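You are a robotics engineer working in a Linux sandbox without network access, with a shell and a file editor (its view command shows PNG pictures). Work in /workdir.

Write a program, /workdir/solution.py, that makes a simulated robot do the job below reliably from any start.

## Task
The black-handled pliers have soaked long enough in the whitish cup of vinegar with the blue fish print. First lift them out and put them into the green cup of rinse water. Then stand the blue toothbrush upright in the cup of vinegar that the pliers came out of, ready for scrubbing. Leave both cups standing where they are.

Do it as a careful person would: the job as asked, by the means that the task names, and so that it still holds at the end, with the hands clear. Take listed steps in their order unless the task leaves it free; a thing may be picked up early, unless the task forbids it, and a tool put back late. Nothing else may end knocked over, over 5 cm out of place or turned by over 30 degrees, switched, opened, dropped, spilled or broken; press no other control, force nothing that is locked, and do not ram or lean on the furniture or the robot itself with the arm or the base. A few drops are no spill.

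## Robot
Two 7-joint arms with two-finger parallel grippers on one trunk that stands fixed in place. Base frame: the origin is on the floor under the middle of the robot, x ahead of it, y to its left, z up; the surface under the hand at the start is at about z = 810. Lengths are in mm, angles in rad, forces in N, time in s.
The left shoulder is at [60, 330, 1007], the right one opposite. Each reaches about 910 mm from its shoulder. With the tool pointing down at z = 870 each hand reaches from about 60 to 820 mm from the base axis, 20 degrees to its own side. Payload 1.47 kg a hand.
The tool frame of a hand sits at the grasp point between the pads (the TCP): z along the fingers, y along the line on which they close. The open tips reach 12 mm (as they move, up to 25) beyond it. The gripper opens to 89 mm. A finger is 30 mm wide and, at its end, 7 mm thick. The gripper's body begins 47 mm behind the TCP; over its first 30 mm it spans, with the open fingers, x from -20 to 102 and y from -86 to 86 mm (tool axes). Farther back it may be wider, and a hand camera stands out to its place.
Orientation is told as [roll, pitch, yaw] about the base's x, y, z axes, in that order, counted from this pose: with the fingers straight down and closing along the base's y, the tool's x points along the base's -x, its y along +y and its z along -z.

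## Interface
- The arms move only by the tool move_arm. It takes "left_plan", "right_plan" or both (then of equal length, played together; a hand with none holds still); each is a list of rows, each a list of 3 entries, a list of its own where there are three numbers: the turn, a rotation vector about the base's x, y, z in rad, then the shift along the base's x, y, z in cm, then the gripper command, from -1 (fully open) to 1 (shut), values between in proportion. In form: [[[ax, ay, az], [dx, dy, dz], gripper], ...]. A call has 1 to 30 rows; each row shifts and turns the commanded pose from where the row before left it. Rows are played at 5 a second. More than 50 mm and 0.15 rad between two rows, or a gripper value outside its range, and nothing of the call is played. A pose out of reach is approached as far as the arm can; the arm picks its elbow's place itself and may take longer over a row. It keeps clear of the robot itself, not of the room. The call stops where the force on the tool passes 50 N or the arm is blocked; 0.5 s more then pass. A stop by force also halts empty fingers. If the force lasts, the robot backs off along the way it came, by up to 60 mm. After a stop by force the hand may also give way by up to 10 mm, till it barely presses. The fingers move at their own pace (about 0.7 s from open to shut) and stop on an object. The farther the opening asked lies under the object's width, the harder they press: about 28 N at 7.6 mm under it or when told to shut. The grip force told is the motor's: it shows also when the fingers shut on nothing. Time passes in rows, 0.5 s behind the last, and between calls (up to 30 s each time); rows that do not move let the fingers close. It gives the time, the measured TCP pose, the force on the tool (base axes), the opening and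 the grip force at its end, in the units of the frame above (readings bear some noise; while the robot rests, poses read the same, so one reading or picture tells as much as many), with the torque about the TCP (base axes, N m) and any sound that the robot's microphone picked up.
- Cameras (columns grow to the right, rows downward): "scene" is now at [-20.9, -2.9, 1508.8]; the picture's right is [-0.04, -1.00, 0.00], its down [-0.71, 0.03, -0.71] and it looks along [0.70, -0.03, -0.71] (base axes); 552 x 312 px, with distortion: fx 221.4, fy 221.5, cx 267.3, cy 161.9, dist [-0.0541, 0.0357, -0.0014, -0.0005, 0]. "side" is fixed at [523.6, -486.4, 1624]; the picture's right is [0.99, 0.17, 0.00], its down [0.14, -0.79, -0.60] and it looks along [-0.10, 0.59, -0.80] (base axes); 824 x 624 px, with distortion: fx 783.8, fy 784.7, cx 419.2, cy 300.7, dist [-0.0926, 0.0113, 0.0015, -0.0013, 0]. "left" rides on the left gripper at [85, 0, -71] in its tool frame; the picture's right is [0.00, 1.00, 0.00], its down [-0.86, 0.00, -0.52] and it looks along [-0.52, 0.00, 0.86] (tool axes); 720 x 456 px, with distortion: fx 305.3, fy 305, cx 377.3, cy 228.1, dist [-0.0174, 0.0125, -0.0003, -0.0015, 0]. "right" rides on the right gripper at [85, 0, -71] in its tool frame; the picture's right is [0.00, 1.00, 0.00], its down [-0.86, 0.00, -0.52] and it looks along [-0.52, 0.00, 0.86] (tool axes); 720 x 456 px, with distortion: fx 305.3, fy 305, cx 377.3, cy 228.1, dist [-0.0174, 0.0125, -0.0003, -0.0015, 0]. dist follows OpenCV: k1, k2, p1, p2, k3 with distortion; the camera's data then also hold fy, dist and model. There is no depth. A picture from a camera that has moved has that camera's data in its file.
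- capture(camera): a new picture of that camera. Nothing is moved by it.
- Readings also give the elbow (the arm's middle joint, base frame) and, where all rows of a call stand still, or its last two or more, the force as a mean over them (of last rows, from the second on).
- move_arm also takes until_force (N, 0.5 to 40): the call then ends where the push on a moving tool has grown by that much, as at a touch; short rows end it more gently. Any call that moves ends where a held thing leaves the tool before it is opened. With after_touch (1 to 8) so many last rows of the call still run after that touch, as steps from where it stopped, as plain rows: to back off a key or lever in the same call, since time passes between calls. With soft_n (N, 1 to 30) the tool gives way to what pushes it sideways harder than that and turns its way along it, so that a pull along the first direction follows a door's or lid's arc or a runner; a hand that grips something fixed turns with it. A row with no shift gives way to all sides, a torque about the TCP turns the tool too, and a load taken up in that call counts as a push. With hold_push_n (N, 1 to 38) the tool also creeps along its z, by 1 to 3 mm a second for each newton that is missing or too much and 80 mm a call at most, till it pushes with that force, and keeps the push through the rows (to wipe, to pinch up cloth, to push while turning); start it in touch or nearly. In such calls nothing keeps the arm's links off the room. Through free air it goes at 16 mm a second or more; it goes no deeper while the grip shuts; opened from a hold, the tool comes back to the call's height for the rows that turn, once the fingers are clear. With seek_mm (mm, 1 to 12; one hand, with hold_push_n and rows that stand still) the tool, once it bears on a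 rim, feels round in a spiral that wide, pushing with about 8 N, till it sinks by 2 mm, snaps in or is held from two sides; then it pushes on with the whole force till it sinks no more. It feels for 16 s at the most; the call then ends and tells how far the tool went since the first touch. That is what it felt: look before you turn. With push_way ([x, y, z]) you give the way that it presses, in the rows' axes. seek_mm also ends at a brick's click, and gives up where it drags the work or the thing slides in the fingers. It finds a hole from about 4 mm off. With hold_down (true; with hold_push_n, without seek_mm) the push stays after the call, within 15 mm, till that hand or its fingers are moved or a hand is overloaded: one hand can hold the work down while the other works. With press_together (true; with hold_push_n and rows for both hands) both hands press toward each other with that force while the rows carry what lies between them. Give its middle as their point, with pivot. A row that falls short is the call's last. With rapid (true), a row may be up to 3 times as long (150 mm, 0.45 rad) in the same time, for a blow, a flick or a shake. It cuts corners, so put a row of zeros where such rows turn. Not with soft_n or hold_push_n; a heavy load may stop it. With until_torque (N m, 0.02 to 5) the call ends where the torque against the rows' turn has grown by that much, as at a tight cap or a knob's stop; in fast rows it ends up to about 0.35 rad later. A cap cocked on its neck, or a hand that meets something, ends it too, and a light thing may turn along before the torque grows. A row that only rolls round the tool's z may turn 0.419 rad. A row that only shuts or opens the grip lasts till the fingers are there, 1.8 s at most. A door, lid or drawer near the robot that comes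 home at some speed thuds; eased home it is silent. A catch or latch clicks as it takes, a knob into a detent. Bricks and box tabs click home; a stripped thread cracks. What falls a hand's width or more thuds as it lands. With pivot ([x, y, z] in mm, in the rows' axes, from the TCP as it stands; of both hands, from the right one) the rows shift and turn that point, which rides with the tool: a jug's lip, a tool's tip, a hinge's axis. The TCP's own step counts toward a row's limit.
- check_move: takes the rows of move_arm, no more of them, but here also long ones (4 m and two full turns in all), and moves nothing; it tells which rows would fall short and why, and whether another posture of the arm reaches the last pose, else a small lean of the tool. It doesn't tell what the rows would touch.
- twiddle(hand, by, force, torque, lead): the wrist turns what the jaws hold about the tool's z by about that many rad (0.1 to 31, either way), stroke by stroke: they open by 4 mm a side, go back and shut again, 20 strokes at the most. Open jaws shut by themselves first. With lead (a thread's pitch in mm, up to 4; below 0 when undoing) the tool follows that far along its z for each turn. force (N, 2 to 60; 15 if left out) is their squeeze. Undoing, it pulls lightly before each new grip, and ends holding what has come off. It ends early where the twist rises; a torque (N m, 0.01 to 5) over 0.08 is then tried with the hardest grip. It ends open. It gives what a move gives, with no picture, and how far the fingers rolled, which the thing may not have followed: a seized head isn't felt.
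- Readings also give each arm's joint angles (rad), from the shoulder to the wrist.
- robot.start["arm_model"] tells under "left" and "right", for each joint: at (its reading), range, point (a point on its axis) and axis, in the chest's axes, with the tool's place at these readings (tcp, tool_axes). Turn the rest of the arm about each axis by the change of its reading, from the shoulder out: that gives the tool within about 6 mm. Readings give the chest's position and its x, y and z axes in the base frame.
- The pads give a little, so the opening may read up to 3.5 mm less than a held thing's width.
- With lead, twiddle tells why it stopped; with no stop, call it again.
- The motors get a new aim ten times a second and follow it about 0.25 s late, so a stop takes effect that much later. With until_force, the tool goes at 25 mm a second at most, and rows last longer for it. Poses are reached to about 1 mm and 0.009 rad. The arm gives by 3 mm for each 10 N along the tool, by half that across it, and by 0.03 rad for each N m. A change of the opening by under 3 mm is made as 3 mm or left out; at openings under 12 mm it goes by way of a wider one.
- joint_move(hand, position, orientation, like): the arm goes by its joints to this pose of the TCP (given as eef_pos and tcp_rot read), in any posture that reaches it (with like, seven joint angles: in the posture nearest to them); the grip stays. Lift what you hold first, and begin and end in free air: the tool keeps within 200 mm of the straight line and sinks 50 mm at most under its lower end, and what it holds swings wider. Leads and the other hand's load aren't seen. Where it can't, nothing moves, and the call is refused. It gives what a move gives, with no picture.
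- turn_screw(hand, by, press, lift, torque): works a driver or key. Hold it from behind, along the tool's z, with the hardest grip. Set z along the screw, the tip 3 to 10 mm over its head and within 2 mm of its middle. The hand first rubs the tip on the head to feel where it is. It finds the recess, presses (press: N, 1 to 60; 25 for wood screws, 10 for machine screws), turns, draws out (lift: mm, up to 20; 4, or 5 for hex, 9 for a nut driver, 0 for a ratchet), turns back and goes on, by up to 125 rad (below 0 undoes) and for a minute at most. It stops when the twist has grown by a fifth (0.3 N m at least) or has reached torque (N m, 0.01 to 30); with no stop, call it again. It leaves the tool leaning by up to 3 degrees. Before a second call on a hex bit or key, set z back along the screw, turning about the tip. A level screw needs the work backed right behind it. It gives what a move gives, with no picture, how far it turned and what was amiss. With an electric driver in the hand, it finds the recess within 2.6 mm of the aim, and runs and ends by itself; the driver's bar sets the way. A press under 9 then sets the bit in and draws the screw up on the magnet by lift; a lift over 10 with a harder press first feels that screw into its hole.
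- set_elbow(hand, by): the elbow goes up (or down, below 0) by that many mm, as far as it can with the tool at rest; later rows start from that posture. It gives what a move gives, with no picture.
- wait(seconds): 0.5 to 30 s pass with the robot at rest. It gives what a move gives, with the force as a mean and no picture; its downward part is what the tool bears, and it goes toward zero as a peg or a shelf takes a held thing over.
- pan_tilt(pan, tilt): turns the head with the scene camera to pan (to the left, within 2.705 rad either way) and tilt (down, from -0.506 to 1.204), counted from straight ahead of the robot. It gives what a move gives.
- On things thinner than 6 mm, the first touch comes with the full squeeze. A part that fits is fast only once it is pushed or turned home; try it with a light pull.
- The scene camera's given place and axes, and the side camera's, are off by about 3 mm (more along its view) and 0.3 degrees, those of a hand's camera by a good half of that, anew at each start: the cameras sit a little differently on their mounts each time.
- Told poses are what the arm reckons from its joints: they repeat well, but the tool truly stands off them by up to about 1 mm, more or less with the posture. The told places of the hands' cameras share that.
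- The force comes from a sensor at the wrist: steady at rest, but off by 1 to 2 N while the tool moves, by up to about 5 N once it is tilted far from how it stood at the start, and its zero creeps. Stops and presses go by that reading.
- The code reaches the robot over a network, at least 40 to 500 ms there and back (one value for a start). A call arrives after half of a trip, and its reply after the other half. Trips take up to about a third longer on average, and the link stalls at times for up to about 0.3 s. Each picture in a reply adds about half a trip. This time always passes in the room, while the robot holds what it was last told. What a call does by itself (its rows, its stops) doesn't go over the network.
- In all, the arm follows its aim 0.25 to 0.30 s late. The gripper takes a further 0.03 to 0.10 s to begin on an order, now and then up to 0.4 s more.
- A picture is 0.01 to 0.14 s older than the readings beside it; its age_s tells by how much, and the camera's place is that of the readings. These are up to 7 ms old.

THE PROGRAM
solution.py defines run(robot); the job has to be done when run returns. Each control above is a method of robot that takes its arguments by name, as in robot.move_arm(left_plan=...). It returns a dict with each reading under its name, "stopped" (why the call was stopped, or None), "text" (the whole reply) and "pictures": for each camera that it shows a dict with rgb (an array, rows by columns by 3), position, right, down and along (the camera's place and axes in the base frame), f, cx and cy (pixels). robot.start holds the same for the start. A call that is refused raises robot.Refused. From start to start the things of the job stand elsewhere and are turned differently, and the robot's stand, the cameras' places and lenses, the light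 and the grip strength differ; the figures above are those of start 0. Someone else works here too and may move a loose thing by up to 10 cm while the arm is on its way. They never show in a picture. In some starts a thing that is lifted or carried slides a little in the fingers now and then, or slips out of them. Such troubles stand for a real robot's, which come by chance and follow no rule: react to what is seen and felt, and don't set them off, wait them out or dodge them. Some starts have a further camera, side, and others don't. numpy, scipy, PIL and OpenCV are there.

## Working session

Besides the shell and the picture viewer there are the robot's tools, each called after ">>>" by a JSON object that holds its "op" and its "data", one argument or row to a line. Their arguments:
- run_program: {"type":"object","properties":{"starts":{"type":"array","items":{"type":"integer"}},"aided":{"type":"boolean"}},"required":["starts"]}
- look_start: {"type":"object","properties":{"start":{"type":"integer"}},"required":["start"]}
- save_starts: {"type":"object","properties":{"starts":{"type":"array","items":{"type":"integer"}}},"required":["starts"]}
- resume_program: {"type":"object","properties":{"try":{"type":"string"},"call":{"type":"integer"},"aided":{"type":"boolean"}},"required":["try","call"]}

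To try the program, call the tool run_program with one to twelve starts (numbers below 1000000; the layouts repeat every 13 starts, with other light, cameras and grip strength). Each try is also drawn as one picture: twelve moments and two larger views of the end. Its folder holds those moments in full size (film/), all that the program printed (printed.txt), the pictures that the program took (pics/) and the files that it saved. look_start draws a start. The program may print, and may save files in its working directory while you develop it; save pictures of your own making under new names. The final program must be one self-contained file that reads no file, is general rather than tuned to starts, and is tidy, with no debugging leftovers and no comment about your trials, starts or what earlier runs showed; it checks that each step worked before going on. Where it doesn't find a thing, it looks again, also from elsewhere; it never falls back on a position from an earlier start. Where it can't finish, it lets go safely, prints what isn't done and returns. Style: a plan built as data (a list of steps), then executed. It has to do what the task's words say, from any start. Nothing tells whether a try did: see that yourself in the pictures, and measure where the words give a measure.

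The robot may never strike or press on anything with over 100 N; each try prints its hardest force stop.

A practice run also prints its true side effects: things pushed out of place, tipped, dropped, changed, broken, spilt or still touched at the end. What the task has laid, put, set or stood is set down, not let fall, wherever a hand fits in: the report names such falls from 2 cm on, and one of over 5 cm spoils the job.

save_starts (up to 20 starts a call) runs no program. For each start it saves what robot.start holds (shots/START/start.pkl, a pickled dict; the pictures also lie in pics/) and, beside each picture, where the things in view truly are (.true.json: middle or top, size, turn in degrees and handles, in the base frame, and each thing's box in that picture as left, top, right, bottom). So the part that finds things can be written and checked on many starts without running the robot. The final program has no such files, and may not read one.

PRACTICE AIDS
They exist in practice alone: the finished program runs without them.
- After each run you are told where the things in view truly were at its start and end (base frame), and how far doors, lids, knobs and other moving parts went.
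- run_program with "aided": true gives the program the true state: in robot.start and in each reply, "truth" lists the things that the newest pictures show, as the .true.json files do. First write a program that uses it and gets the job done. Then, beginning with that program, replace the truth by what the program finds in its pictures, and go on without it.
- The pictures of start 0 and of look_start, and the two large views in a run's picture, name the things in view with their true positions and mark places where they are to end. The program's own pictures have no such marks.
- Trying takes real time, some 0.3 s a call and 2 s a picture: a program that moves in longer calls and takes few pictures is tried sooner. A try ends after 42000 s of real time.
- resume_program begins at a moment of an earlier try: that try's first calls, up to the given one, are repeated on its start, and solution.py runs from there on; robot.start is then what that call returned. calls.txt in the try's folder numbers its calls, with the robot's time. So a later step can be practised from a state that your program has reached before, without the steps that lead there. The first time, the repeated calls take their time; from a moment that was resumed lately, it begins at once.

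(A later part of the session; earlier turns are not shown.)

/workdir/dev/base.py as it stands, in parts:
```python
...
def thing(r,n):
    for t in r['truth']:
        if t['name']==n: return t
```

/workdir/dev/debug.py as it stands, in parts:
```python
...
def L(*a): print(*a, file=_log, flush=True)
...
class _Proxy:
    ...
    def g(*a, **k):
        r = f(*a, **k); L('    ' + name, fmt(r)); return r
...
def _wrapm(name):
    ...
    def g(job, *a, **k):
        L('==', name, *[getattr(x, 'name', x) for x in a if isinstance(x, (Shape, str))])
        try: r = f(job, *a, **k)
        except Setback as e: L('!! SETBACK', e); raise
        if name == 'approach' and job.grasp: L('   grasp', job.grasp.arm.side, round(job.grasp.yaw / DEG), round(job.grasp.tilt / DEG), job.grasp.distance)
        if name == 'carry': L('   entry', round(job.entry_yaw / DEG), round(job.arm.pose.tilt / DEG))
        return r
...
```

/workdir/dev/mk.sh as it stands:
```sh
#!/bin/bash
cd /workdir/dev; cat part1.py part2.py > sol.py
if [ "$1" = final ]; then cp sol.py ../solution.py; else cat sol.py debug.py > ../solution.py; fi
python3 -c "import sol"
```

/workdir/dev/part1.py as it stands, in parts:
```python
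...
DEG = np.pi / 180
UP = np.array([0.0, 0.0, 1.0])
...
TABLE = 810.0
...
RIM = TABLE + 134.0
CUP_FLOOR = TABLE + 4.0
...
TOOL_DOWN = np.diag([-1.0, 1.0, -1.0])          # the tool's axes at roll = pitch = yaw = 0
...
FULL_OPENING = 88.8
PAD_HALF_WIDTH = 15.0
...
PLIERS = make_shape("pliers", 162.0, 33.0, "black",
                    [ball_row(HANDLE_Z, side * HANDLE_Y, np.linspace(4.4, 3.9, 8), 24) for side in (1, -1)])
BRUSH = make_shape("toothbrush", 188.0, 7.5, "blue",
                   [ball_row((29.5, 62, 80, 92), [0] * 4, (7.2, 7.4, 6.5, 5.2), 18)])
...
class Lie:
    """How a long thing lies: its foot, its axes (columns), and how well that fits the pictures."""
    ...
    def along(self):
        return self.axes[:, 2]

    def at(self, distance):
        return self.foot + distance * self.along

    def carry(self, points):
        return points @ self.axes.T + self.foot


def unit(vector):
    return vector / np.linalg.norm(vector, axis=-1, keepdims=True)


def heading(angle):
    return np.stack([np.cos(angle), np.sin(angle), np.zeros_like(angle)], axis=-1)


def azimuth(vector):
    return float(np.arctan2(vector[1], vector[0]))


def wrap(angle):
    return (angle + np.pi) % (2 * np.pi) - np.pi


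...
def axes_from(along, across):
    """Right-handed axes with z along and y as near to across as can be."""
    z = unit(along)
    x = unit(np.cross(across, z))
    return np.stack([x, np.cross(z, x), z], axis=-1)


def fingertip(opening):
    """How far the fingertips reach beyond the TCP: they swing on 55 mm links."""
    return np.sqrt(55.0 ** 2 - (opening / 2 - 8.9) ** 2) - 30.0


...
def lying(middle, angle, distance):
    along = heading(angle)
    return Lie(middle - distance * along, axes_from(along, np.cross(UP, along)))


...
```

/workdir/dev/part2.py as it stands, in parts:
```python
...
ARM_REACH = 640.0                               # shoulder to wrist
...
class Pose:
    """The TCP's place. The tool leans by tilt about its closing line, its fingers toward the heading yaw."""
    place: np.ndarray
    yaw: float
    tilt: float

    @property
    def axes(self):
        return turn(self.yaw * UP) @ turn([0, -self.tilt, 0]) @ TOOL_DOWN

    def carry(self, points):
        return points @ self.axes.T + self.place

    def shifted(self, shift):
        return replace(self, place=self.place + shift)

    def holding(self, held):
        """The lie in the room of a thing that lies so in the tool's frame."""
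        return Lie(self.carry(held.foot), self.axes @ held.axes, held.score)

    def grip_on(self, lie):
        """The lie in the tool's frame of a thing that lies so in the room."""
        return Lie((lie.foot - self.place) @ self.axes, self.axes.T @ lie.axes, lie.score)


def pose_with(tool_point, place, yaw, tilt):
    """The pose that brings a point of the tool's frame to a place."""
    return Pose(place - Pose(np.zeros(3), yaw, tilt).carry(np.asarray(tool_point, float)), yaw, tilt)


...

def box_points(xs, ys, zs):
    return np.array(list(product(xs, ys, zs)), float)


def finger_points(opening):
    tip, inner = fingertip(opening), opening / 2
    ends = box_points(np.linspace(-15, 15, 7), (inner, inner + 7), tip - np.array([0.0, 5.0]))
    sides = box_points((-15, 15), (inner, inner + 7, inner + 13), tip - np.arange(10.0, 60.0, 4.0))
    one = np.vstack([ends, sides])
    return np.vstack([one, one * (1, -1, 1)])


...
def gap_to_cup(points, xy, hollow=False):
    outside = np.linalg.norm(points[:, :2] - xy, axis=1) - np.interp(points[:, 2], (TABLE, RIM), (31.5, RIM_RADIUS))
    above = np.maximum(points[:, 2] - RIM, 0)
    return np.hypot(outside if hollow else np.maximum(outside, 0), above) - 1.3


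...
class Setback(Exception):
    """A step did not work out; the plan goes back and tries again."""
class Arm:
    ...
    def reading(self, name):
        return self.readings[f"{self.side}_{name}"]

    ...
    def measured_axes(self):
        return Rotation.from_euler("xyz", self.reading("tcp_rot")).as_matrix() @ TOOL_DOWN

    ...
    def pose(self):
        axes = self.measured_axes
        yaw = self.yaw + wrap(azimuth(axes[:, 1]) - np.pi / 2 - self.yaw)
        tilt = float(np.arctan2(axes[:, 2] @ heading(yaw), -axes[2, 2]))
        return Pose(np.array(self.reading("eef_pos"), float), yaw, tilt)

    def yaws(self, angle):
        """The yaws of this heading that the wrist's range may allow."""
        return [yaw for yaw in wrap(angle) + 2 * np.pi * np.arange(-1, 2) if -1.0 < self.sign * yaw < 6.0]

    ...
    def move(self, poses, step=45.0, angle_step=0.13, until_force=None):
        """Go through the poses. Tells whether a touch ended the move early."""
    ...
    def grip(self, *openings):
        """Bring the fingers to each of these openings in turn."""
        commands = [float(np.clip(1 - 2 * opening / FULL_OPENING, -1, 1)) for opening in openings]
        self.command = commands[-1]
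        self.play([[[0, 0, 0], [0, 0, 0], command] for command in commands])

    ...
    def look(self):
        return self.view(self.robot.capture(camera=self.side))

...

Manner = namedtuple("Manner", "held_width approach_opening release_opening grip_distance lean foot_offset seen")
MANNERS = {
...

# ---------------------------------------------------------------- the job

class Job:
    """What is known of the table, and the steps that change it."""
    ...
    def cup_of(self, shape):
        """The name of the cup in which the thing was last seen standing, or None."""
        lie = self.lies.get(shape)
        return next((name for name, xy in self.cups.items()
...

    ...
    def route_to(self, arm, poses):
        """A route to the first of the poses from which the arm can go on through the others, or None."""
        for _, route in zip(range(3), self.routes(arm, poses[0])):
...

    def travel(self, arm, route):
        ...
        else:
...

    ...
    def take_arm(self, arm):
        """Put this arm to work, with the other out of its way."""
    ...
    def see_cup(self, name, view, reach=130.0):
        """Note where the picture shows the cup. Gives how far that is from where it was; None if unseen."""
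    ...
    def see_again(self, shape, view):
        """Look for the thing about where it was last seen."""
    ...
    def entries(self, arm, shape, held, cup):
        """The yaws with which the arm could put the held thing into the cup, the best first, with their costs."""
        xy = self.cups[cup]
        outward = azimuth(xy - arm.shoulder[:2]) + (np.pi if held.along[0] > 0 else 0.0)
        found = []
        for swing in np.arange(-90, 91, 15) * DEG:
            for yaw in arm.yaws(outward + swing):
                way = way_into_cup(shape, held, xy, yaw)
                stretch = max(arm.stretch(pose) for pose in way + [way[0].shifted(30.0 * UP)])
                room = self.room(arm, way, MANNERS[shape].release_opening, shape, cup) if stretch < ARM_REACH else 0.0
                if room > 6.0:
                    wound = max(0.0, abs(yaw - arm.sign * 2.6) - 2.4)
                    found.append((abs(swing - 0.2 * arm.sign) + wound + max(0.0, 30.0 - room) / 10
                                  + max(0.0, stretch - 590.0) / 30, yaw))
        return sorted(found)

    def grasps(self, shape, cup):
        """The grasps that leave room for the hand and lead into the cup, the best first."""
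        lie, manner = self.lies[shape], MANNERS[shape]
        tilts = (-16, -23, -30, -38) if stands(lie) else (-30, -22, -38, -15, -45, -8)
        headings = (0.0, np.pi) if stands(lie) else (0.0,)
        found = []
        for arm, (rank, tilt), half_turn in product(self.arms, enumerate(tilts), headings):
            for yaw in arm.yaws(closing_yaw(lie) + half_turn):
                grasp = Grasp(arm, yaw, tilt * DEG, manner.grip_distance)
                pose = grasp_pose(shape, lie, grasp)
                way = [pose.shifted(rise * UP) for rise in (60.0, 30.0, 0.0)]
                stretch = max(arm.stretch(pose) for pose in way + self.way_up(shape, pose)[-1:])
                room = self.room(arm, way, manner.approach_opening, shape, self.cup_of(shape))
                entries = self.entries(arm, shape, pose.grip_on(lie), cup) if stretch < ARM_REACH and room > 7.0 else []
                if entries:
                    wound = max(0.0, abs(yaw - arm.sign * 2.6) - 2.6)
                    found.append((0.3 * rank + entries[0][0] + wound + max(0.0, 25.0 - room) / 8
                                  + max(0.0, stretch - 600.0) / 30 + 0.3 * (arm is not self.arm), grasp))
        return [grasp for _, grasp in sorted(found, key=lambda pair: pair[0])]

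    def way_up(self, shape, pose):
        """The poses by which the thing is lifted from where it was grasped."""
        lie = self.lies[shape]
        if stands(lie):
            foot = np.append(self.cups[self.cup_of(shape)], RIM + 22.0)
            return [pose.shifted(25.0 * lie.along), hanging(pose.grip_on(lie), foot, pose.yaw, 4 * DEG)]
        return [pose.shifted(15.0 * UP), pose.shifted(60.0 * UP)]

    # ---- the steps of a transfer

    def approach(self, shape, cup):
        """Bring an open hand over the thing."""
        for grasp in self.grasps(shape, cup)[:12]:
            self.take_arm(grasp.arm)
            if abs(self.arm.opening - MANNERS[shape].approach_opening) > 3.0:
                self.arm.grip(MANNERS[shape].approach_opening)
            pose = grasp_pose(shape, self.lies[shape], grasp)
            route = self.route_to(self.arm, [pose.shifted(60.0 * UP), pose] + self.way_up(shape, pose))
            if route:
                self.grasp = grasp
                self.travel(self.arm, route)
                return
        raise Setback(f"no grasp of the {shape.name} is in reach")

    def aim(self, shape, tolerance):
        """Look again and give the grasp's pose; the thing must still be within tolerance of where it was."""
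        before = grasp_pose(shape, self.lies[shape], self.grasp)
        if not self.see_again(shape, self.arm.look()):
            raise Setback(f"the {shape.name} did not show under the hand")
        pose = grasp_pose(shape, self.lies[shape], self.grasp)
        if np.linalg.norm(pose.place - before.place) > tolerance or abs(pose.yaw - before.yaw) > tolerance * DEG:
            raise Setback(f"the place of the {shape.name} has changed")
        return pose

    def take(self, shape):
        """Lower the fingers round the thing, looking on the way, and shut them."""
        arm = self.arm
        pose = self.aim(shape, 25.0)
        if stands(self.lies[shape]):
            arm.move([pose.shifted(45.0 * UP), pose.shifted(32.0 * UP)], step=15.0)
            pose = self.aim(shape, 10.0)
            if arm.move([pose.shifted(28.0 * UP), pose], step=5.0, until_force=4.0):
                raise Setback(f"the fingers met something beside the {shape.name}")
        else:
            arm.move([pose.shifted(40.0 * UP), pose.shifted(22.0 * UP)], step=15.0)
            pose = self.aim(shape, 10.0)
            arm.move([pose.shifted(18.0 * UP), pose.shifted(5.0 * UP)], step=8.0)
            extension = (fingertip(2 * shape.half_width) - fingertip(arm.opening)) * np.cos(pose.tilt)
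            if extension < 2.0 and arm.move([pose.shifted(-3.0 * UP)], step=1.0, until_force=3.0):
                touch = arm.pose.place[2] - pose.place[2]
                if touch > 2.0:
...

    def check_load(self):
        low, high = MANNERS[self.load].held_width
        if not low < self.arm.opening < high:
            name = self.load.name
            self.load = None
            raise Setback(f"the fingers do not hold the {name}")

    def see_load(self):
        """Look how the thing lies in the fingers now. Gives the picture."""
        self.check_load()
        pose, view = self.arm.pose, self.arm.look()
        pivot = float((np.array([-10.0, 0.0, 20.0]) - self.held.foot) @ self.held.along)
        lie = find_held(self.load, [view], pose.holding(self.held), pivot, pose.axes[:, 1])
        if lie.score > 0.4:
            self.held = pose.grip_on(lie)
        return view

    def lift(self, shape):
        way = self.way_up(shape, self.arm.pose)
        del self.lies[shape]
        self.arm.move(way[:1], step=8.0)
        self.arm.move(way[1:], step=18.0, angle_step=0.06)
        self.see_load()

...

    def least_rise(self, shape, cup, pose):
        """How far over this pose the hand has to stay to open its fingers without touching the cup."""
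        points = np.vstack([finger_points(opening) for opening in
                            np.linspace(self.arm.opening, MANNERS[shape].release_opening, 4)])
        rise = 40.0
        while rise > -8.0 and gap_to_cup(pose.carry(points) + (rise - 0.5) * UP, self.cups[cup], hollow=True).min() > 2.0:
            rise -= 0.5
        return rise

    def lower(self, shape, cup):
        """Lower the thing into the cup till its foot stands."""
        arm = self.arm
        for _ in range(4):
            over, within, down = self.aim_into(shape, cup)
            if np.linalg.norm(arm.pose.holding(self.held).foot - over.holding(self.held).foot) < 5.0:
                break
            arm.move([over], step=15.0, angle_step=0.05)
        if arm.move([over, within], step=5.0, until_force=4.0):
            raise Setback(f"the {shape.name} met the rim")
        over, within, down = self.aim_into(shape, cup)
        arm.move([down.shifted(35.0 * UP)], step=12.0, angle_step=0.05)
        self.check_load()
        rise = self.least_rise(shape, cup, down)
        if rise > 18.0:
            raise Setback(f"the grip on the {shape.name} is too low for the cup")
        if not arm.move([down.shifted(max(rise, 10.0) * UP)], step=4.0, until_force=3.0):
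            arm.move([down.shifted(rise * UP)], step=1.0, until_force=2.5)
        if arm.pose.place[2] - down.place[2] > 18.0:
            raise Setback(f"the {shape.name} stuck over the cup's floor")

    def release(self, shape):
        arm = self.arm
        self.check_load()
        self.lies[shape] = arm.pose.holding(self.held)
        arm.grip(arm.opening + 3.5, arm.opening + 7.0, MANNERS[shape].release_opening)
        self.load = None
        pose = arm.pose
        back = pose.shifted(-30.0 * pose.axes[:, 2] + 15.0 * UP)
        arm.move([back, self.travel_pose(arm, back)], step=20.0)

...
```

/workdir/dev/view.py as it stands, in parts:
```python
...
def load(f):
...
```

View /tmp/a.png

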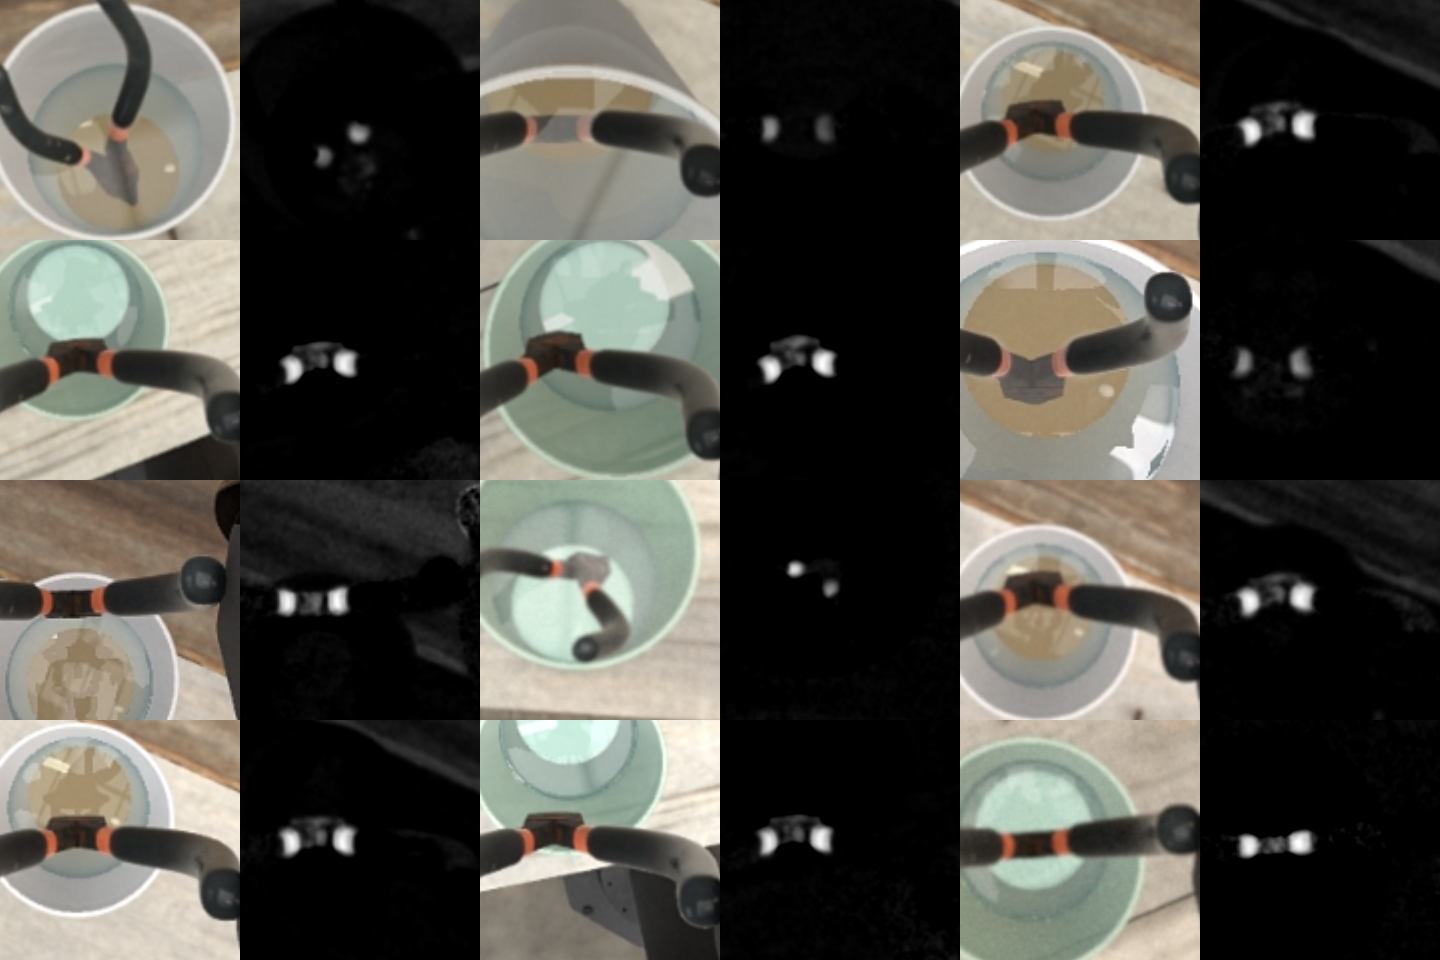

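```bash
cd /workdir/dev; cp part1.py part1_v1.py; cp part2.py part2_v1.py; python3 - <<'E'
p=open('part2.py').read()
def sub(a,b,new):
    global p
    i=p.index(a); j=p.index(b,i); p=p[:i]+new+p[j:]
def rep(a,b):
    global p
    assert a in p,a
    p=p.replace(a,b)
sub('''    """The TCP's place. The tool leans''','    def carry(self, points):','''    """The TCP's place. The tool tilts about its closing line, its fingers toward the heading yaw,
    and rolls about that heading."""
    place: np.ndarray
    yaw: float
    tilt: float
    roll: float = 0.0

    @property
    def angles(self):
        return np.array([self.yaw, self.tilt, self.roll])

    @property
    def axes(self):
        return Rotation.from_euler("ZXY", (self.yaw, self.roll, -self.tilt)).as_matrix() @ TOOL_DOWN

''')
sub('def pose_with(','def box_points','''def pose_with(tool_point, place, *angles):
    """The pose that brings a point of the tool's frame to a place."""
    return Pose(place - Pose(np.zeros(3), *angles).carry(np.asarray(tool_point, float)), *angles)


def subdivide(poses, step, angle_step):
    path = []
    for a, b in zip(poses, poses[1:]):
        shift, twist = b.place - a.place, b.angles - a.angles
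        count = max(np.linalg.norm(shift) / step, np.linalg.norm(twist) / angle_step)
        path += [Pose(a.place + k * shift, *(a.angles + k * twist)) for k in np.linspace(0, 1, int(count) + 2)[1:]]
    return path


''')
sub('''        axes = self.measured_axes
        yaw =''','    def yaws(self','''        _, y, z = self.measured_axes.T
        yaw = self.yaw + wrap(azimuth(y) - np.pi / 2 - self.yaw)
        tilt = np.arctan2(z @ heading(yaw), z @ np.cross(y, heading(yaw)))
        return Pose(np.array(self.reading("eef_pos"), float), yaw, tilt, np.arcsin(y[2]))

''')
sub('Manner = namedtuple','# ---------------------------------------------------------------- the job','''Manner = namedtuple("Manner", "holds table_tilts lean foot_offset seen")
MANNERS = {
    PLIERS: Manner(holds=[(np.array([0.0, 26.3 * side, 150.0]), unit(np.array([0.0, -0.17 * side, 1.0])))
                          for side in (1, -1)],
                   table_tilts=(0, -8, -15), lean=7 * DEG, foot_offset=4.0, seen=0.4),
    BRUSH: Manner(holds=[(np.array([0.0, 0.0, 150.0]), UP)],
                  table_tilts=(-30, -22, -38, -15, -45, -8), lean=7 * DEG, foot_offset=14.0, seen=0.45),
}
HELD_WIDTHS = (2.5, 17.0)
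WORKING_OPENING = 26.0
Grasp = namedtuple("Grasp", "arm yaw tilt side")    # side: a way in the room; the hold farthest that way is meant


def stands(lie):
    return lie.along[2] > 0.7


def hold_on(shape, lie, side):
    """A point on the bar by which the thing is taken, and that bar's direction toward its end."""
    point, way = max(MANNERS[shape].holds, key=lambda hold: lie.axes @ hold[0] @ side)
    return lie.carry(point), lie.axes @ way


def least_rise(pose, xy, way=UP):
    """How far along this way from the pose the fingers must stay to open and shut clear of the cup."""
    points = pose.carry(np.vstack([finger_points(opening) for opening in (7.0, 16.0, WORKING_OPENING)]))
    rise = 40.0
    while rise > -12.0 and gap_to_cup(points + (rise - 0.5) * way, xy, hollow=True).min() > 2.0:
        rise -= 0.5
    return rise


def grasp_pose(shape, lie, grasp, xy=None):
    """Where the hand takes the thing: just over the rim of the cup at xy, or with the fingertips on the table."""
    point, way = hold_on(shape, lie, grasp.side)
    if xy is None:
        corner = (PAD_HALF_WIDTH * np.clip(grasp.tilt / (8 * DEG), -1, 1), 0, fingertip(8.0))
        yaw = grasp.yaw + wrap(azimuth(way) - grasp.yaw)
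        return pose_with(corner, np.append(point[:2], TABLE + 0.8), yaw, grasp.tilt)
    angles = grasp.yaw, grasp.tilt, -np.arctan2(way @ heading(grasp.yaw + np.pi / 2), way[2])
    slant = way @ Pose(point, *angles).axes[:, 0]
    pose = pose_with((-9.0 * slant, 0, fingertip(8.0)), point, *angles)
    return pose.shifted(least_rise(pose, xy, way) * way)


def hanging(held, foot, yaw, lean=np.zeros(3)):
    """The pose in which the held thing has its foot at this place and leans this way, by the vector's length."""
    tilt = np.arctan2(-held.along[0], -held.along[2]) - lean @ heading(yaw)
    roll = np.arcsin(held.along[1]) - lean @ heading(yaw + np.pi / 2)
    return pose_with(held.foot, foot, yaw, tilt, roll)


def way_into_cup(shape, held, xy, yaw):
    """The poses over the cup, just within it, and with the foot on its floor near the wall it is to lean on."""
    manner, foot = MANNERS[shape], np.append(xy, RIM + 25.0)
    upright = hanging(held, foot, yaw)
    face = upright.holding(held).axes[:, 0]
    ahead = face * np.sign(face @ upright.axes[:, 2] + 1e-9)
    over = hanging(held, foot, yaw, manner.lean * ahead)
    return [over, over.shifted(-55.0 * UP), over.shifted(manner.foot_offset * ahead + (CUP_FLOOR - foot[2]) * UP)]


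''')
rep("room = self.room(arm, way, MANNERS[shape].release_opening, shape, cup)","room = self.room(arm, way, WORKING_OPENING, shape, cup)")
sub('    def grasps(self','    # ---- the steps of a transfer','''    def pose_of(self, shape, grasp):
        return grasp_pose(shape, self.lies[shape], grasp, self.cups.get(self.cup_of(shape)))

    def grasp_choices(self, shape):
        """All grasps worth a thought, each with a first cost."""
        lie = self.lies[shape]
        sides = [sign * lie.axes[:, 1] for sign in (1, -1)[:len(MANNERS[shape].holds)]]
        for arm, side in product(self.arms, sides):
            if stands(lie):
                outward = azimuth(lie.foot - arm.shoulder) + np.pi
                ways = [(abs(swing) / 120, outward + swing * DEG, tilt)
                        for swing, tilt in product(range(-75, 76, 25), (-10, -20, -30, -40))]
            else:
                ways = [(0.3 * rank, azimuth(hold_on(shape, lie, side)[1]), tilt)
                        for rank, tilt in enumerate(MANNERS[shape].table_tilts)]
            for cost, angle, tilt in ways:
                for yaw in arm.yaws(angle):
                    yield cost + 0.3 * (arm is not self.arm), Grasp(arm, yaw, tilt * DEG, side)

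    def grasps(self, shape, cup):
        """The grasps that leave room for the hand and lead into the cup, the best first."""
        lie, found = self.lies[shape], []
        for cost, grasp in self.grasp_choices(shape):
            arm, pose = grasp.arm, self.pose_of(shape, grasp)
            way = [pose.shifted(rise * UP) for rise in (60.0, 30.0, 0.0)]
            stretch = max(arm.stretch(pose) for pose in way + self.way_up(shape, pose)[-1:])
            if stretch > ARM_REACH:
                continue
            room = self.room(arm, way, WORKING_OPENING, shape, self.cup_of(shape))
            entries = self.entries(arm, shape, pose.grip_on(lie), cup) if room > 7.0 else []
            if entries:
                shallow = (pose.carry(fingertip(8.0) * UP)[2] - RIM) / 3 if stands(lie) else 0.0
                wound = max(0.0, abs(grasp.yaw - arm.sign * 2.6) - 2.6)
                found.append((cost + entries[0][0] + shallow + wound + max(0.0, 25.0 - room) / 8
                              + max(0.0, stretch - 600.0) / 30, grasp))
        return [grasp for _, grasp in sorted(found, key=lambda pair: pair[0])]

    def way_up(self, shape, pose):
        """The poses by which the thing is lifted from where it was grasped."""
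        lie = self.lies[shape]
        held = pose.grip_on(lie)
        if stands(lie):
            mouth = np.append(self.cups[self.cup_of(shape)], RIM)
            foot = lie.foot + 0.3 * (mouth - lie.foot) * (1, 1, 0) + 6.0 * UP
            return [hanging(held, foot, pose.yaw, (mouth - foot) * (1, 1, 0) / (RIM - CUP_FLOOR)),
                    hanging(held, mouth - 80.0 * UP, pose.yaw), hanging(held, mouth + 22.0 * UP, pose.yaw)]
        return [pose.shifted(15.0 * UP), pose.shifted(60.0 * UP)]

''')
sub('    def approach(self','    def check_load(self','''    def approach(self, shape, cup):
        """Bring an open hand over the thing."""
        opening = FULL_OPENING if shape is PLIERS else WORKING_OPENING
        for grasp in self.grasps(shape, cup)[:16]:
            self.take_arm(grasp.arm)
            if abs(self.arm.opening - opening) > 3.0:
                self.arm.grip(opening)
            pose = self.pose_of(shape, grasp)
            route = self.route_to(self.arm, [pose.shifted(60.0 * UP), pose] + self.way_up(shape, pose))
            if route:
                self.grasp = grasp
                self.travel(self.arm, route)
                return
        raise Setback(f"no grasp of the {shape.name} is in reach")

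    def aim(self, shape, tolerance):
        """Look again and give the grasp's pose; the thing must still be within tolerance of where it was."""
        before = self.pose_of(shape, self.grasp)
        if not self.see_again(shape, self.arm.look()):
            raise Setback(f"the {shape.name} did not show under the hand")
        pose = self.pose_of(shape, self.grasp)
        if np.linalg.norm(pose.place - before.place) > tolerance or abs(pose.yaw - before.yaw) > tolerance * DEG:
            raise Setback(f"the place of the {shape.name} has changed")
        return pose

    def reach_into_cup(self, shape, pose):
        arm = self.arm
        arm.move([pose.shifted(45.0 * UP), pose.shifted(32.0 * UP)], step=15.0)
        pose = self.aim(shape, 10.0)
        _, way = hold_on(shape, self.lies[shape], self.grasp.side)
        arm.grip(WORKING_OPENING)
        if arm.move([pose.shifted(28.0 * way), pose], step=5.0, until_force=3.0):
            raise Setback(f"the fingers met something beside the {shape.name}")
        moved = self.see_cup(self.cup_of(shape), arm.look())
        if moved is not None and moved > 6.0:
            raise Setback(f"the place of the {shape.name} has changed")

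    def reach_to_table(self, shape, pose):
        arm = self.arm
        arm.move([pose.shifted(40.0 * UP), pose.shifted(22.0 * UP)], step=15.0)
        pose = self.aim(shape, 10.0)
        if arm.opening > WORKING_OPENING + 3.0:
            arm.grip(WORKING_OPENING)
        arm.move([pose.shifted(18.0 * UP), pose.shifted(12.0 * UP)], step=8.0)
        if arm.move([pose.shifted(-3.0 * UP)], step=1.5, until_force=3.0):
            touch = arm.pose.place[2] - pose.place[2]
            if touch > 2.0:
                raise Setback(f"the fingers met something beside the {shape.name}")
            pose = pose.shifted((touch + 1.2) * UP)
        arm.move([pose])
        self.aim(shape, 7.0)

    def take(self, shape):
        """Lower the fingers round the thing, looking on the way, and shut them softly."""
        pose = self.aim(shape, 25.0)
        reach = self.reach_into_cup if stands(self.lies[shape]) else self.reach_to_table
        reach(shape, pose)
        self.arm.grip(19.0, 15.5, 12.2, 0.0)
        self.load, self.held = shape, self.arm.pose.grip_on(self.lies[shape])
        self.check_load()

''')
rep("low, high = MANNERS[self.load].held_width","low, high = HELD_WIDTHS")
sub('    def least_rise(self','    def lower(self','')
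rep("rise = self.least_rise(shape, cup, down)","rise = least_rise(down, self.cups[cup])")
rep("arm.grip(arm.opening + 3.5, arm.opening + 7.0, MANNERS[shape].release_opening)","arm.grip(arm.opening + 4.0, arm.opening + 8.0, WORKING_OPENING)")
rep('''        arm.move([down.shifted(35.0 * UP)], step=12.0, angle_step=0.05)
''','''        if arm.move([down.shifted(35.0 * UP)], step=5.0, angle_step=0.05, until_force=4.0):
            raise Setback(f"the {shape.name} met the cup's wall")
''')
rep('''        self.arm.move(way[:1], step=8.0)
''','''        self.arm.move(way[:1], step=6.0, angle_step=0.04)
''')
rep('''        if lie.score > 0.4:
            self.held''','''        if lie.score > 0.4 and self.load is BRUSH:
            self.held''')
open('part2.py','w').write(p)
p=open('debug.py').read()
p=p.replace("job.grasp.distance)","job.grasp.side)")
p=p.replace('''        if name == 'carry':''','''        if name == 'take': L('   pose', np.round(job.arm.pose.angles / DEG), 'held foot', job.held.foot, 'top', job.held.at(job.load.length))
        if name == 'carry':''')
open('debug.py','w').write(p)
E
./mk.sh; cat > mock.py <<'E'
import pickle,sys,time,glob,json
import sol as S
from sol import *
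np.set_printoptions(precision=1,suppress=True)
class R:
    class Refused(Exception): pass
def job_for(s):
    r=R(); r.start=pickle.load(open(f'../shots/{s}/start.pkl','rb')); j=Job(r); th={}
    for k in (s,s+13,s+26):
      for f in glob.glob(f'../shots/{k}/pics/*.true.json'):
        for t in json.load(open(f))['things']: th.setdefault(t['name'],t)
    vin=np.array(th['long-nose pliers']['centre'][:2])+[-11,6]
    j.cups={'vinegar':vin,'rinse':np.array(th['rinse cup']['centre'][:2])}
    al=np.sin(20*DEG)*heading(17*DEG)+np.cos(20*DEG)*UP
    j.lies[PLIERS]=Lie(np.append(vin+(-20.5,-2),813),axes_from(al,heading(115*DEG)))
    b=th['blue toothbrush']; j.lies[BRUSH]=lying(np.append(b['centre'][:2],815),b['yaw']*DEG,95)
    return j
def show(j,shape,cup,n=2):
    t=time.time(); g=j.grasps(shape,cup); t=time.time()-t
    o=f'{len(g)} ({t:.1f}s)'
    for x in g[:n]:
        p=j.pose_of(shape,x); h=p.grip_on(j.lies[shape]); e=j.entries(x.arm,shape,h,cup)[0]; d=way_into_cup(shape,h,j.cups[cup],e[1])[-1]
        o+=f' | {x.arm.side} {np.round(p.angles/DEG)} tipz {p.carry(24.8*UP)[2]:.0f} in {np.round(d.angles/DEG)} rise {least_rise(d,j.cups[cup])}'
    return o
if __name__=='__main__':
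  for s in range(13):
    j=job_for(s); print(s,'P',show(j,PLIERS,'rinse'))
    j.lies[PLIERS]=Lie(np.append(j.cups['rinse'],813),np.eye(3)); print(s,'B',show(j,BRUSH,'vinegar'))
E
python3 mock.py
```

```text
0 P 52 (0.8s) | left [187. -30.  13.] tipz 951 in [152. -43.  12.] rise -9.0 | left [187. -20.  13.] tipz 950 in [152. -33.  12.] rise -10.0
0 B 6 (0.2s) | left [ 13. -30.   0.] tipz 818 in [-2. 53. -0.] rise -12.0 | left [ 13. -38.   0.] tipz 820 in [-2. 45. -0.] rise -12.0
1 P 19 (0.5s) | left [184. -40.  14.] tipz 953 in [139. -53.  12.] rise -9.0 | right [-148.  -40.  -15.] tipz 954 in [-191.  -53.  -11.] rise -6.0
1 B 7 (0.2s) | left [255. -30.   0.] tipz 818 in [ 9. 53. -0.] rise -12.0 | right [-105.  -30.    0.] tipz 818 in [16. 53. -0.] rise -12.0
2 P 53 (0.9s) | left [191. -10.  -8.] tipz 949 in [157. -23.  -8.] rise -6.0 | left [166. -10.   3.] tipz 950 in [157. -22.  -3.] rise -5.5
2 B 8 (0.2s) | left [217. -30.   0.] tipz 818 in [ 2. 53.  0.] rise -12.0 | left [217. -38.   0.] tipz 820 in [ 2. 45.  0.] rise -12.0
3 P 36 (0.7s) | left [189. -20.  12.] tipz 950 in [163. -33.  11.] rise -9.5 | left [189. -20.  -7.] tipz 952 in [163. -33.  -8.] rise -6.5
3 B 3 (0.1s) | left [  7. -30.   0.] tipz 818 in [ 0. 53.  0.] rise -12.0 | left [  7. -22.   0.] tipz 816 in [ 0. 61.  0.] rise -12.0
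4 P 40 (0.8s) | left [160. -10.   5.] tipz 950 in [168. -21.  -2.] rise -6.0 | left [185. -10.  -6.] tipz 950 in [168. -23.  -7.] rise -6.0
4 B 8 (0.2s) | left [110. -30.   0.] tipz 818 in [41. 53.  0.] rise -12.0 | right [-250.  -30.    0.] tipz 818 in [-309.   53.    0.] rise -12.0
5 P 18 (0.5s) | left [190. -40.  12.] tipz 954 in [172. -53.  11.] rise -10.0 | left [215. -40. -16.] tipz 954 in [157. -53. -11.] rise -6.0
5 B 1 (0.1s) | left [-10. -22.   0.] tipz 816 in [ 0. 61. -0.] rise -12.0
6 P 36 (0.7s) | left [182. -30.  15.] tipz 953 in [157. -43.  12.] rise -10.5 | right [-146.  -30.  -16.] tipz 951 in [-173.  -43.  -11.] rise -5.5
6 B 8 (0.2s) | left [253. -30.   0.] tipz 818 in [-7. 53.  0.] rise -12.0 | left [253. -38.   0.] tipz 820 in [-7. 45.  0.] rise -12.0
7 P 72 (1.1s) | left [202. -10.   8.] tipz 949 in [151. -23.  10.] rise -9.5 | left [177. -10.  -2.] tipz 950 in [151. -23.  -6.] rise -5.5
7 B 4 (0.1s) | left [ 34. -30.   0.] tipz 818 in [ 3. 53. -0.] rise -12.0 | left [ 34. -38.   0.] tipz 820 in [ 3. 45. -0.] rise -12.0
8 P 24 (0.6s) | left [182. -30.  15.] tipz 953 in [154. -43.  12.] rise -10.5 | left [182. -40.  15.] tipz 953 in [154. -53.  12.] rise -9.0
8 B 4 (0.1s) | left [ 23. -30.   0.] tipz 818 in [ 8. 53.  0.] rise -12.0 | left [ 23. -38.   0.] tipz 820 in [-7. 45.  0.] rise -12.0
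9 P 15 (0.5s) | left [187. -30.  13.] tipz 951 in [159. -43.  12.] rise -9.0 | left [187. -40.  13.] tipz 954 in [159. -53.  12.] rise -9.5
9 B 1 (0.1s) | left [ 20. -22.   0.] tipz 816 in [-3. 61. -0.] rise -12.0
10 P 32 (0.7s) | left [164. -10.   3.] tipz 950 in [161. -21.  -3.] rise -5.5 | left [189. -20.  12.] tipz 950 in [161. -33.  11.] rise -9.5
10 B 7 (0.2s) | left [278. -38.   0.] tipz 820 in [ 0. 45.  0.] rise -12.0 | left [278. -45.   0.] tipz 821 in [ 0. 38.  0.] rise -12.0
11 P 48 (0.8s) | left [188. -10.  -7.] tipz 950 in [153. -23.  -8.] rise -6.5 | left [163. -10.   4.] tipz 950 in [153. -21.  -3.] rise -6.0
11 B 4 (0.1s) | left [ 52. -30.   0.] tipz 818 in [-1. 53.  0.] rise -12.0 | left [ 52. -38.   0.] tipz 820 in [-1. 45.  0.] rise -12.0
12 P 18 (0.5s) | left [186. -40.  14.] tipz 954 in [155. -53.  12.] rise -9.5 | right [-145.  -40.  -16.] tipz 954 in [-180.  -53.  -11.] rise -6.0
12 B 7 (0.2s) | left [102. -30.   0.] tipz 818 in [-4. 53. -0.] rise -12.0 | left [102. -38.   0.] tipz 820 in [11. 45. -0.] rise -12.0
```

>>> {"op": "run_program", "data": {
  "starts": [1,2,3,4,5],
  "aided": true
}}

```text
start 1: the program ran to its end; ended at 89 s after 60 calls; force stops 0; side effects: none; picture: runs/013_start1/film.png
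truly, at the start (base frame, mm): long-nose pliers middle [741.0, 72.0, 889.0], turned -155.0 degrees; rinse cup middle [492.0, -301.0, 877.0], turned 39.0 degrees; blue toothbrush middle [634.0, 214.0, 818.0], turned -105.0 degrees; soak cup top [730.0, 78.0, 814.0], turned -90.0 degrees
truly, at the end (base frame, mm): long-nose pliers middle [741.0, 72.0, 889.0], turned -155.0 degrees; rinse cup middle [492.0, -301.0, 877.0], turned 39.0 degrees; blue toothbrush middle [634.0, 214.0, 818.0], turned -105.0 degrees; soak cup top [730.0, 78.0, 814.0], turned -90.0 degrees
truly, parts that move: pliers handle turns from 0 (shut) to 42 (open) degrees: -0 at the start, -0 to -0 on the way, -0 at the end
grasp the pliers: the pliers did not show under the hand
grasp the pliers: the pliers did not show under the hand
grasp the pliers: the pliers did not show under the hand
grasp the pliers: the pliers did not show under the hand
grasp the pliers: the pliers did not show under the hand
grasp the pliers: the pliers did not show under the hand
grasp the pliers: the pliers did not show under the hand
grasp the pliers: the pliers did not show under the hand
Not done: grasp the pliers; lift the pliers; carry the pliers over the rinse cup; lower the pliers into the rinse cup; let go of the pliers; check the pliers in the rinse cup; find the toothbrush; reach over the toothbrush; grasp the toothbrush; lift the toothbrush; carry the toothbrush over the vinegar cup; lower the toothbrush into the vinegar cup; let go of the toothbrush; check the toothbrush in the vinegar cup; take the hands clear

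start 2: the program ran to its end; ended at 374 s after 259 calls; force stops 0; side effects: toothbrush was dropped, not set down; picture: runs/013_start2/film.png
truly, at the start (base frame, mm): long-nose pliers middle [641.0, 191.0, 889.0], turned -155.0 degrees; rinse cup middle [464.0, 18.0, 877.0], turned 54.0 degrees; blue toothbrush middle [389.0, 166.0, 818.0], turned -143.0 degrees; pliers handle middle [632.0, 215.0, 893.0], turned to -0.0 degrees (shut 0.0, open 42.0); fish print cup middle [630.0, 197.0, 877.0], turned -90.0 degrees
truly, at the end (base frame, mm): long-nose pliers middle [478.0, 5.0, 892.0], turned 156.0 degrees; rinse cup middle [464.0, 18.0, 877.0], turned 54.0 degrees; blue toothbrush middle [239.0, -1.0, 47.0], turned 23.0 degrees
truly, parts that move: pliers handle turns from 0 (shut) to 42 (open) degrees: -0 at the start, -0 to 0.3 on the way, 0.3 at the end
carry the toothbrush over the vinegar cup: the left arm was stopped: stopped in row 15 (left hand): the held thing left the tool; the commanded pose is now the measured one
carry the toothbrush over the vinegar cup: the left arm was stopped: stopped in row 5 (left hand): the held thing left the tool; the commanded pose is now the measured one
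carry the toothbrush over the vinegar cup: the left arm was stopped: stopped in row 6 (left hand): the held thing left the tool; the commanded pose is now the measured one
find the toothbrush: the toothbrush could not be found
find the toothbrush: the toothbrush could not be found
find the toothbrush: the toothbrush could not be found
find the toothbrush: the toothbrush could not be found
find the toothbrush: the toothbrush could not be found
Not done: find the toothbrush; reach over the toothbrush; grasp the toothbrush; lift the toothbrush; carry the toothbrush over the vinegar cup; lower the toothbrush into the vinegar cup; let go of the toothbrush; check the toothbrush in the vinegar cup; take the hands clear

start 3: the program ran to its end; ended at 127 s after 83 calls; force stops 0; side effects: none; picture: runs/013_start3/film.png
truly, at the start (base frame, mm): long-nose pliers middle [691.0, 158.0, 889.0], turned -155.0 degrees; rinse cup middle [636.0, -36.0, 877.0], turned 148.0 degrees; blue toothbrush middle [513.0, 250.0, 818.0], turned 7.0 degrees; soak cup top [680.0, 164.0, 814.0], turned -90.0 degrees
truly, at the end (base frame, mm): long-nose pliers middle [627.0, -45.0, 886.0], turned -22.0 degrees; rinse cup middle [632.0, -37.0, 877.0], turned 147.0 degrees; blue toothbrush middle [707.0, 164.0, 907.0], turned 0.0 degrees; soak cup top [680.0, 164.0, 814.0], turned -90.0 degrees
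truly, parts that move: pliers handle turns from 0 (shut) to 42 (open) degrees: -0 at the start, -0 to 0.2 on the way, 0 at the end
The pliers are in the rinse cup and the toothbrush stands in the vinegar cup.

start 4: the program ran to its end; ended at 146 s after 77 calls; force stops 0; side effects: none; picture: runs/013_start4/film.png
truly, at the start (base frame, mm): long-nose pliers middle [691.0, 110.0, 889.0], turned -155.0 degrees; rinse cup middle [504.0, 102.0, 877.0], turned -46.0 degrees; blue toothbrush middle [432.0, -109.0, 818.0], turned 110.0 degrees; soak cup top [680.0, 116.0, 814.0], turned -90.0 degrees
truly, at the end (base frame, mm): long-nose pliers middle [526.0, 93.0, 894.0], turned -107.0 degrees; rinse cup middle [505.0, 103.0, 877.0], turned -48.0 degrees; blue toothbrush middle [703.0, 131.0, 907.0], turned 35.0 degrees
truly, parts that move: pliers handle turns from 0 (shut) to 42 (open) degrees: -0 at the start, -0 to 0.2 on the way, 0 at the end
The pliers are in the rinse cup and the toothbrush stands in the vinegar cup.

start 5: the program ran to its end; ended at 77 s after 60 calls; force stops 0; side effects: none; picture: runs/013_start5/film.png
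truly, at the start (base frame, mm): long-nose pliers middle [715.0, 154.0, 889.0], turned -155.0 degrees; rinse cup middle [782.0, 27.0, 877.0], turned -136.0 degrees; blue toothbrush middle [536.0, 261.0, 818.0], turned -10.0 degrees; soak cup top [704.0, 160.0, 814.0], turned -90.0 degrees
truly, at the end (base frame, mm): long-nose pliers middle [715.0, 154.0, 889.0], turned -155.0 degrees; rinse cup middle [782.0, 27.0, 877.0], turned -136.0 degrees; blue toothbrush middle [536.0, 261.0, 818.0], turned -10.0 degrees; soak cup top [704.0, 160.0, 814.0], turned -90.0 degrees
truly, parts that move: pliers handle turns from 0 (shut) to 42 (open) degrees: -0 at the start, -0 to -0 on the way, -0 at the end
grasp the pliers: the pliers did not show under the hand
grasp the pliers: the pliers did not show under the hand
grasp the pliers: the pliers did not show under the hand
grasp the pliers: the pliers did not show under the hand
grasp the pliers: the pliers did not show under the hand
grasp the pliers: the pliers did not show under the hand
grasp the pliers: the pliers did not show under the hand
grasp the pliers: the pliers did not show under the hand
Not done: grasp the pliers; lift the pliers; carry the pliers over the rinse cup; lower the pliers into the rinse cup; let go of the pliers; check the pliers in the rinse cup; find the toothbrush; reach over the toothbrush; grasp the toothbrush; lift the toothbrush; carry the toothbrush over the vinegar cup; lower the toothbrush into the vinegar cup; let go of the toothbrush; check the toothbrush in the vinegar cup; take the hands clear
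```

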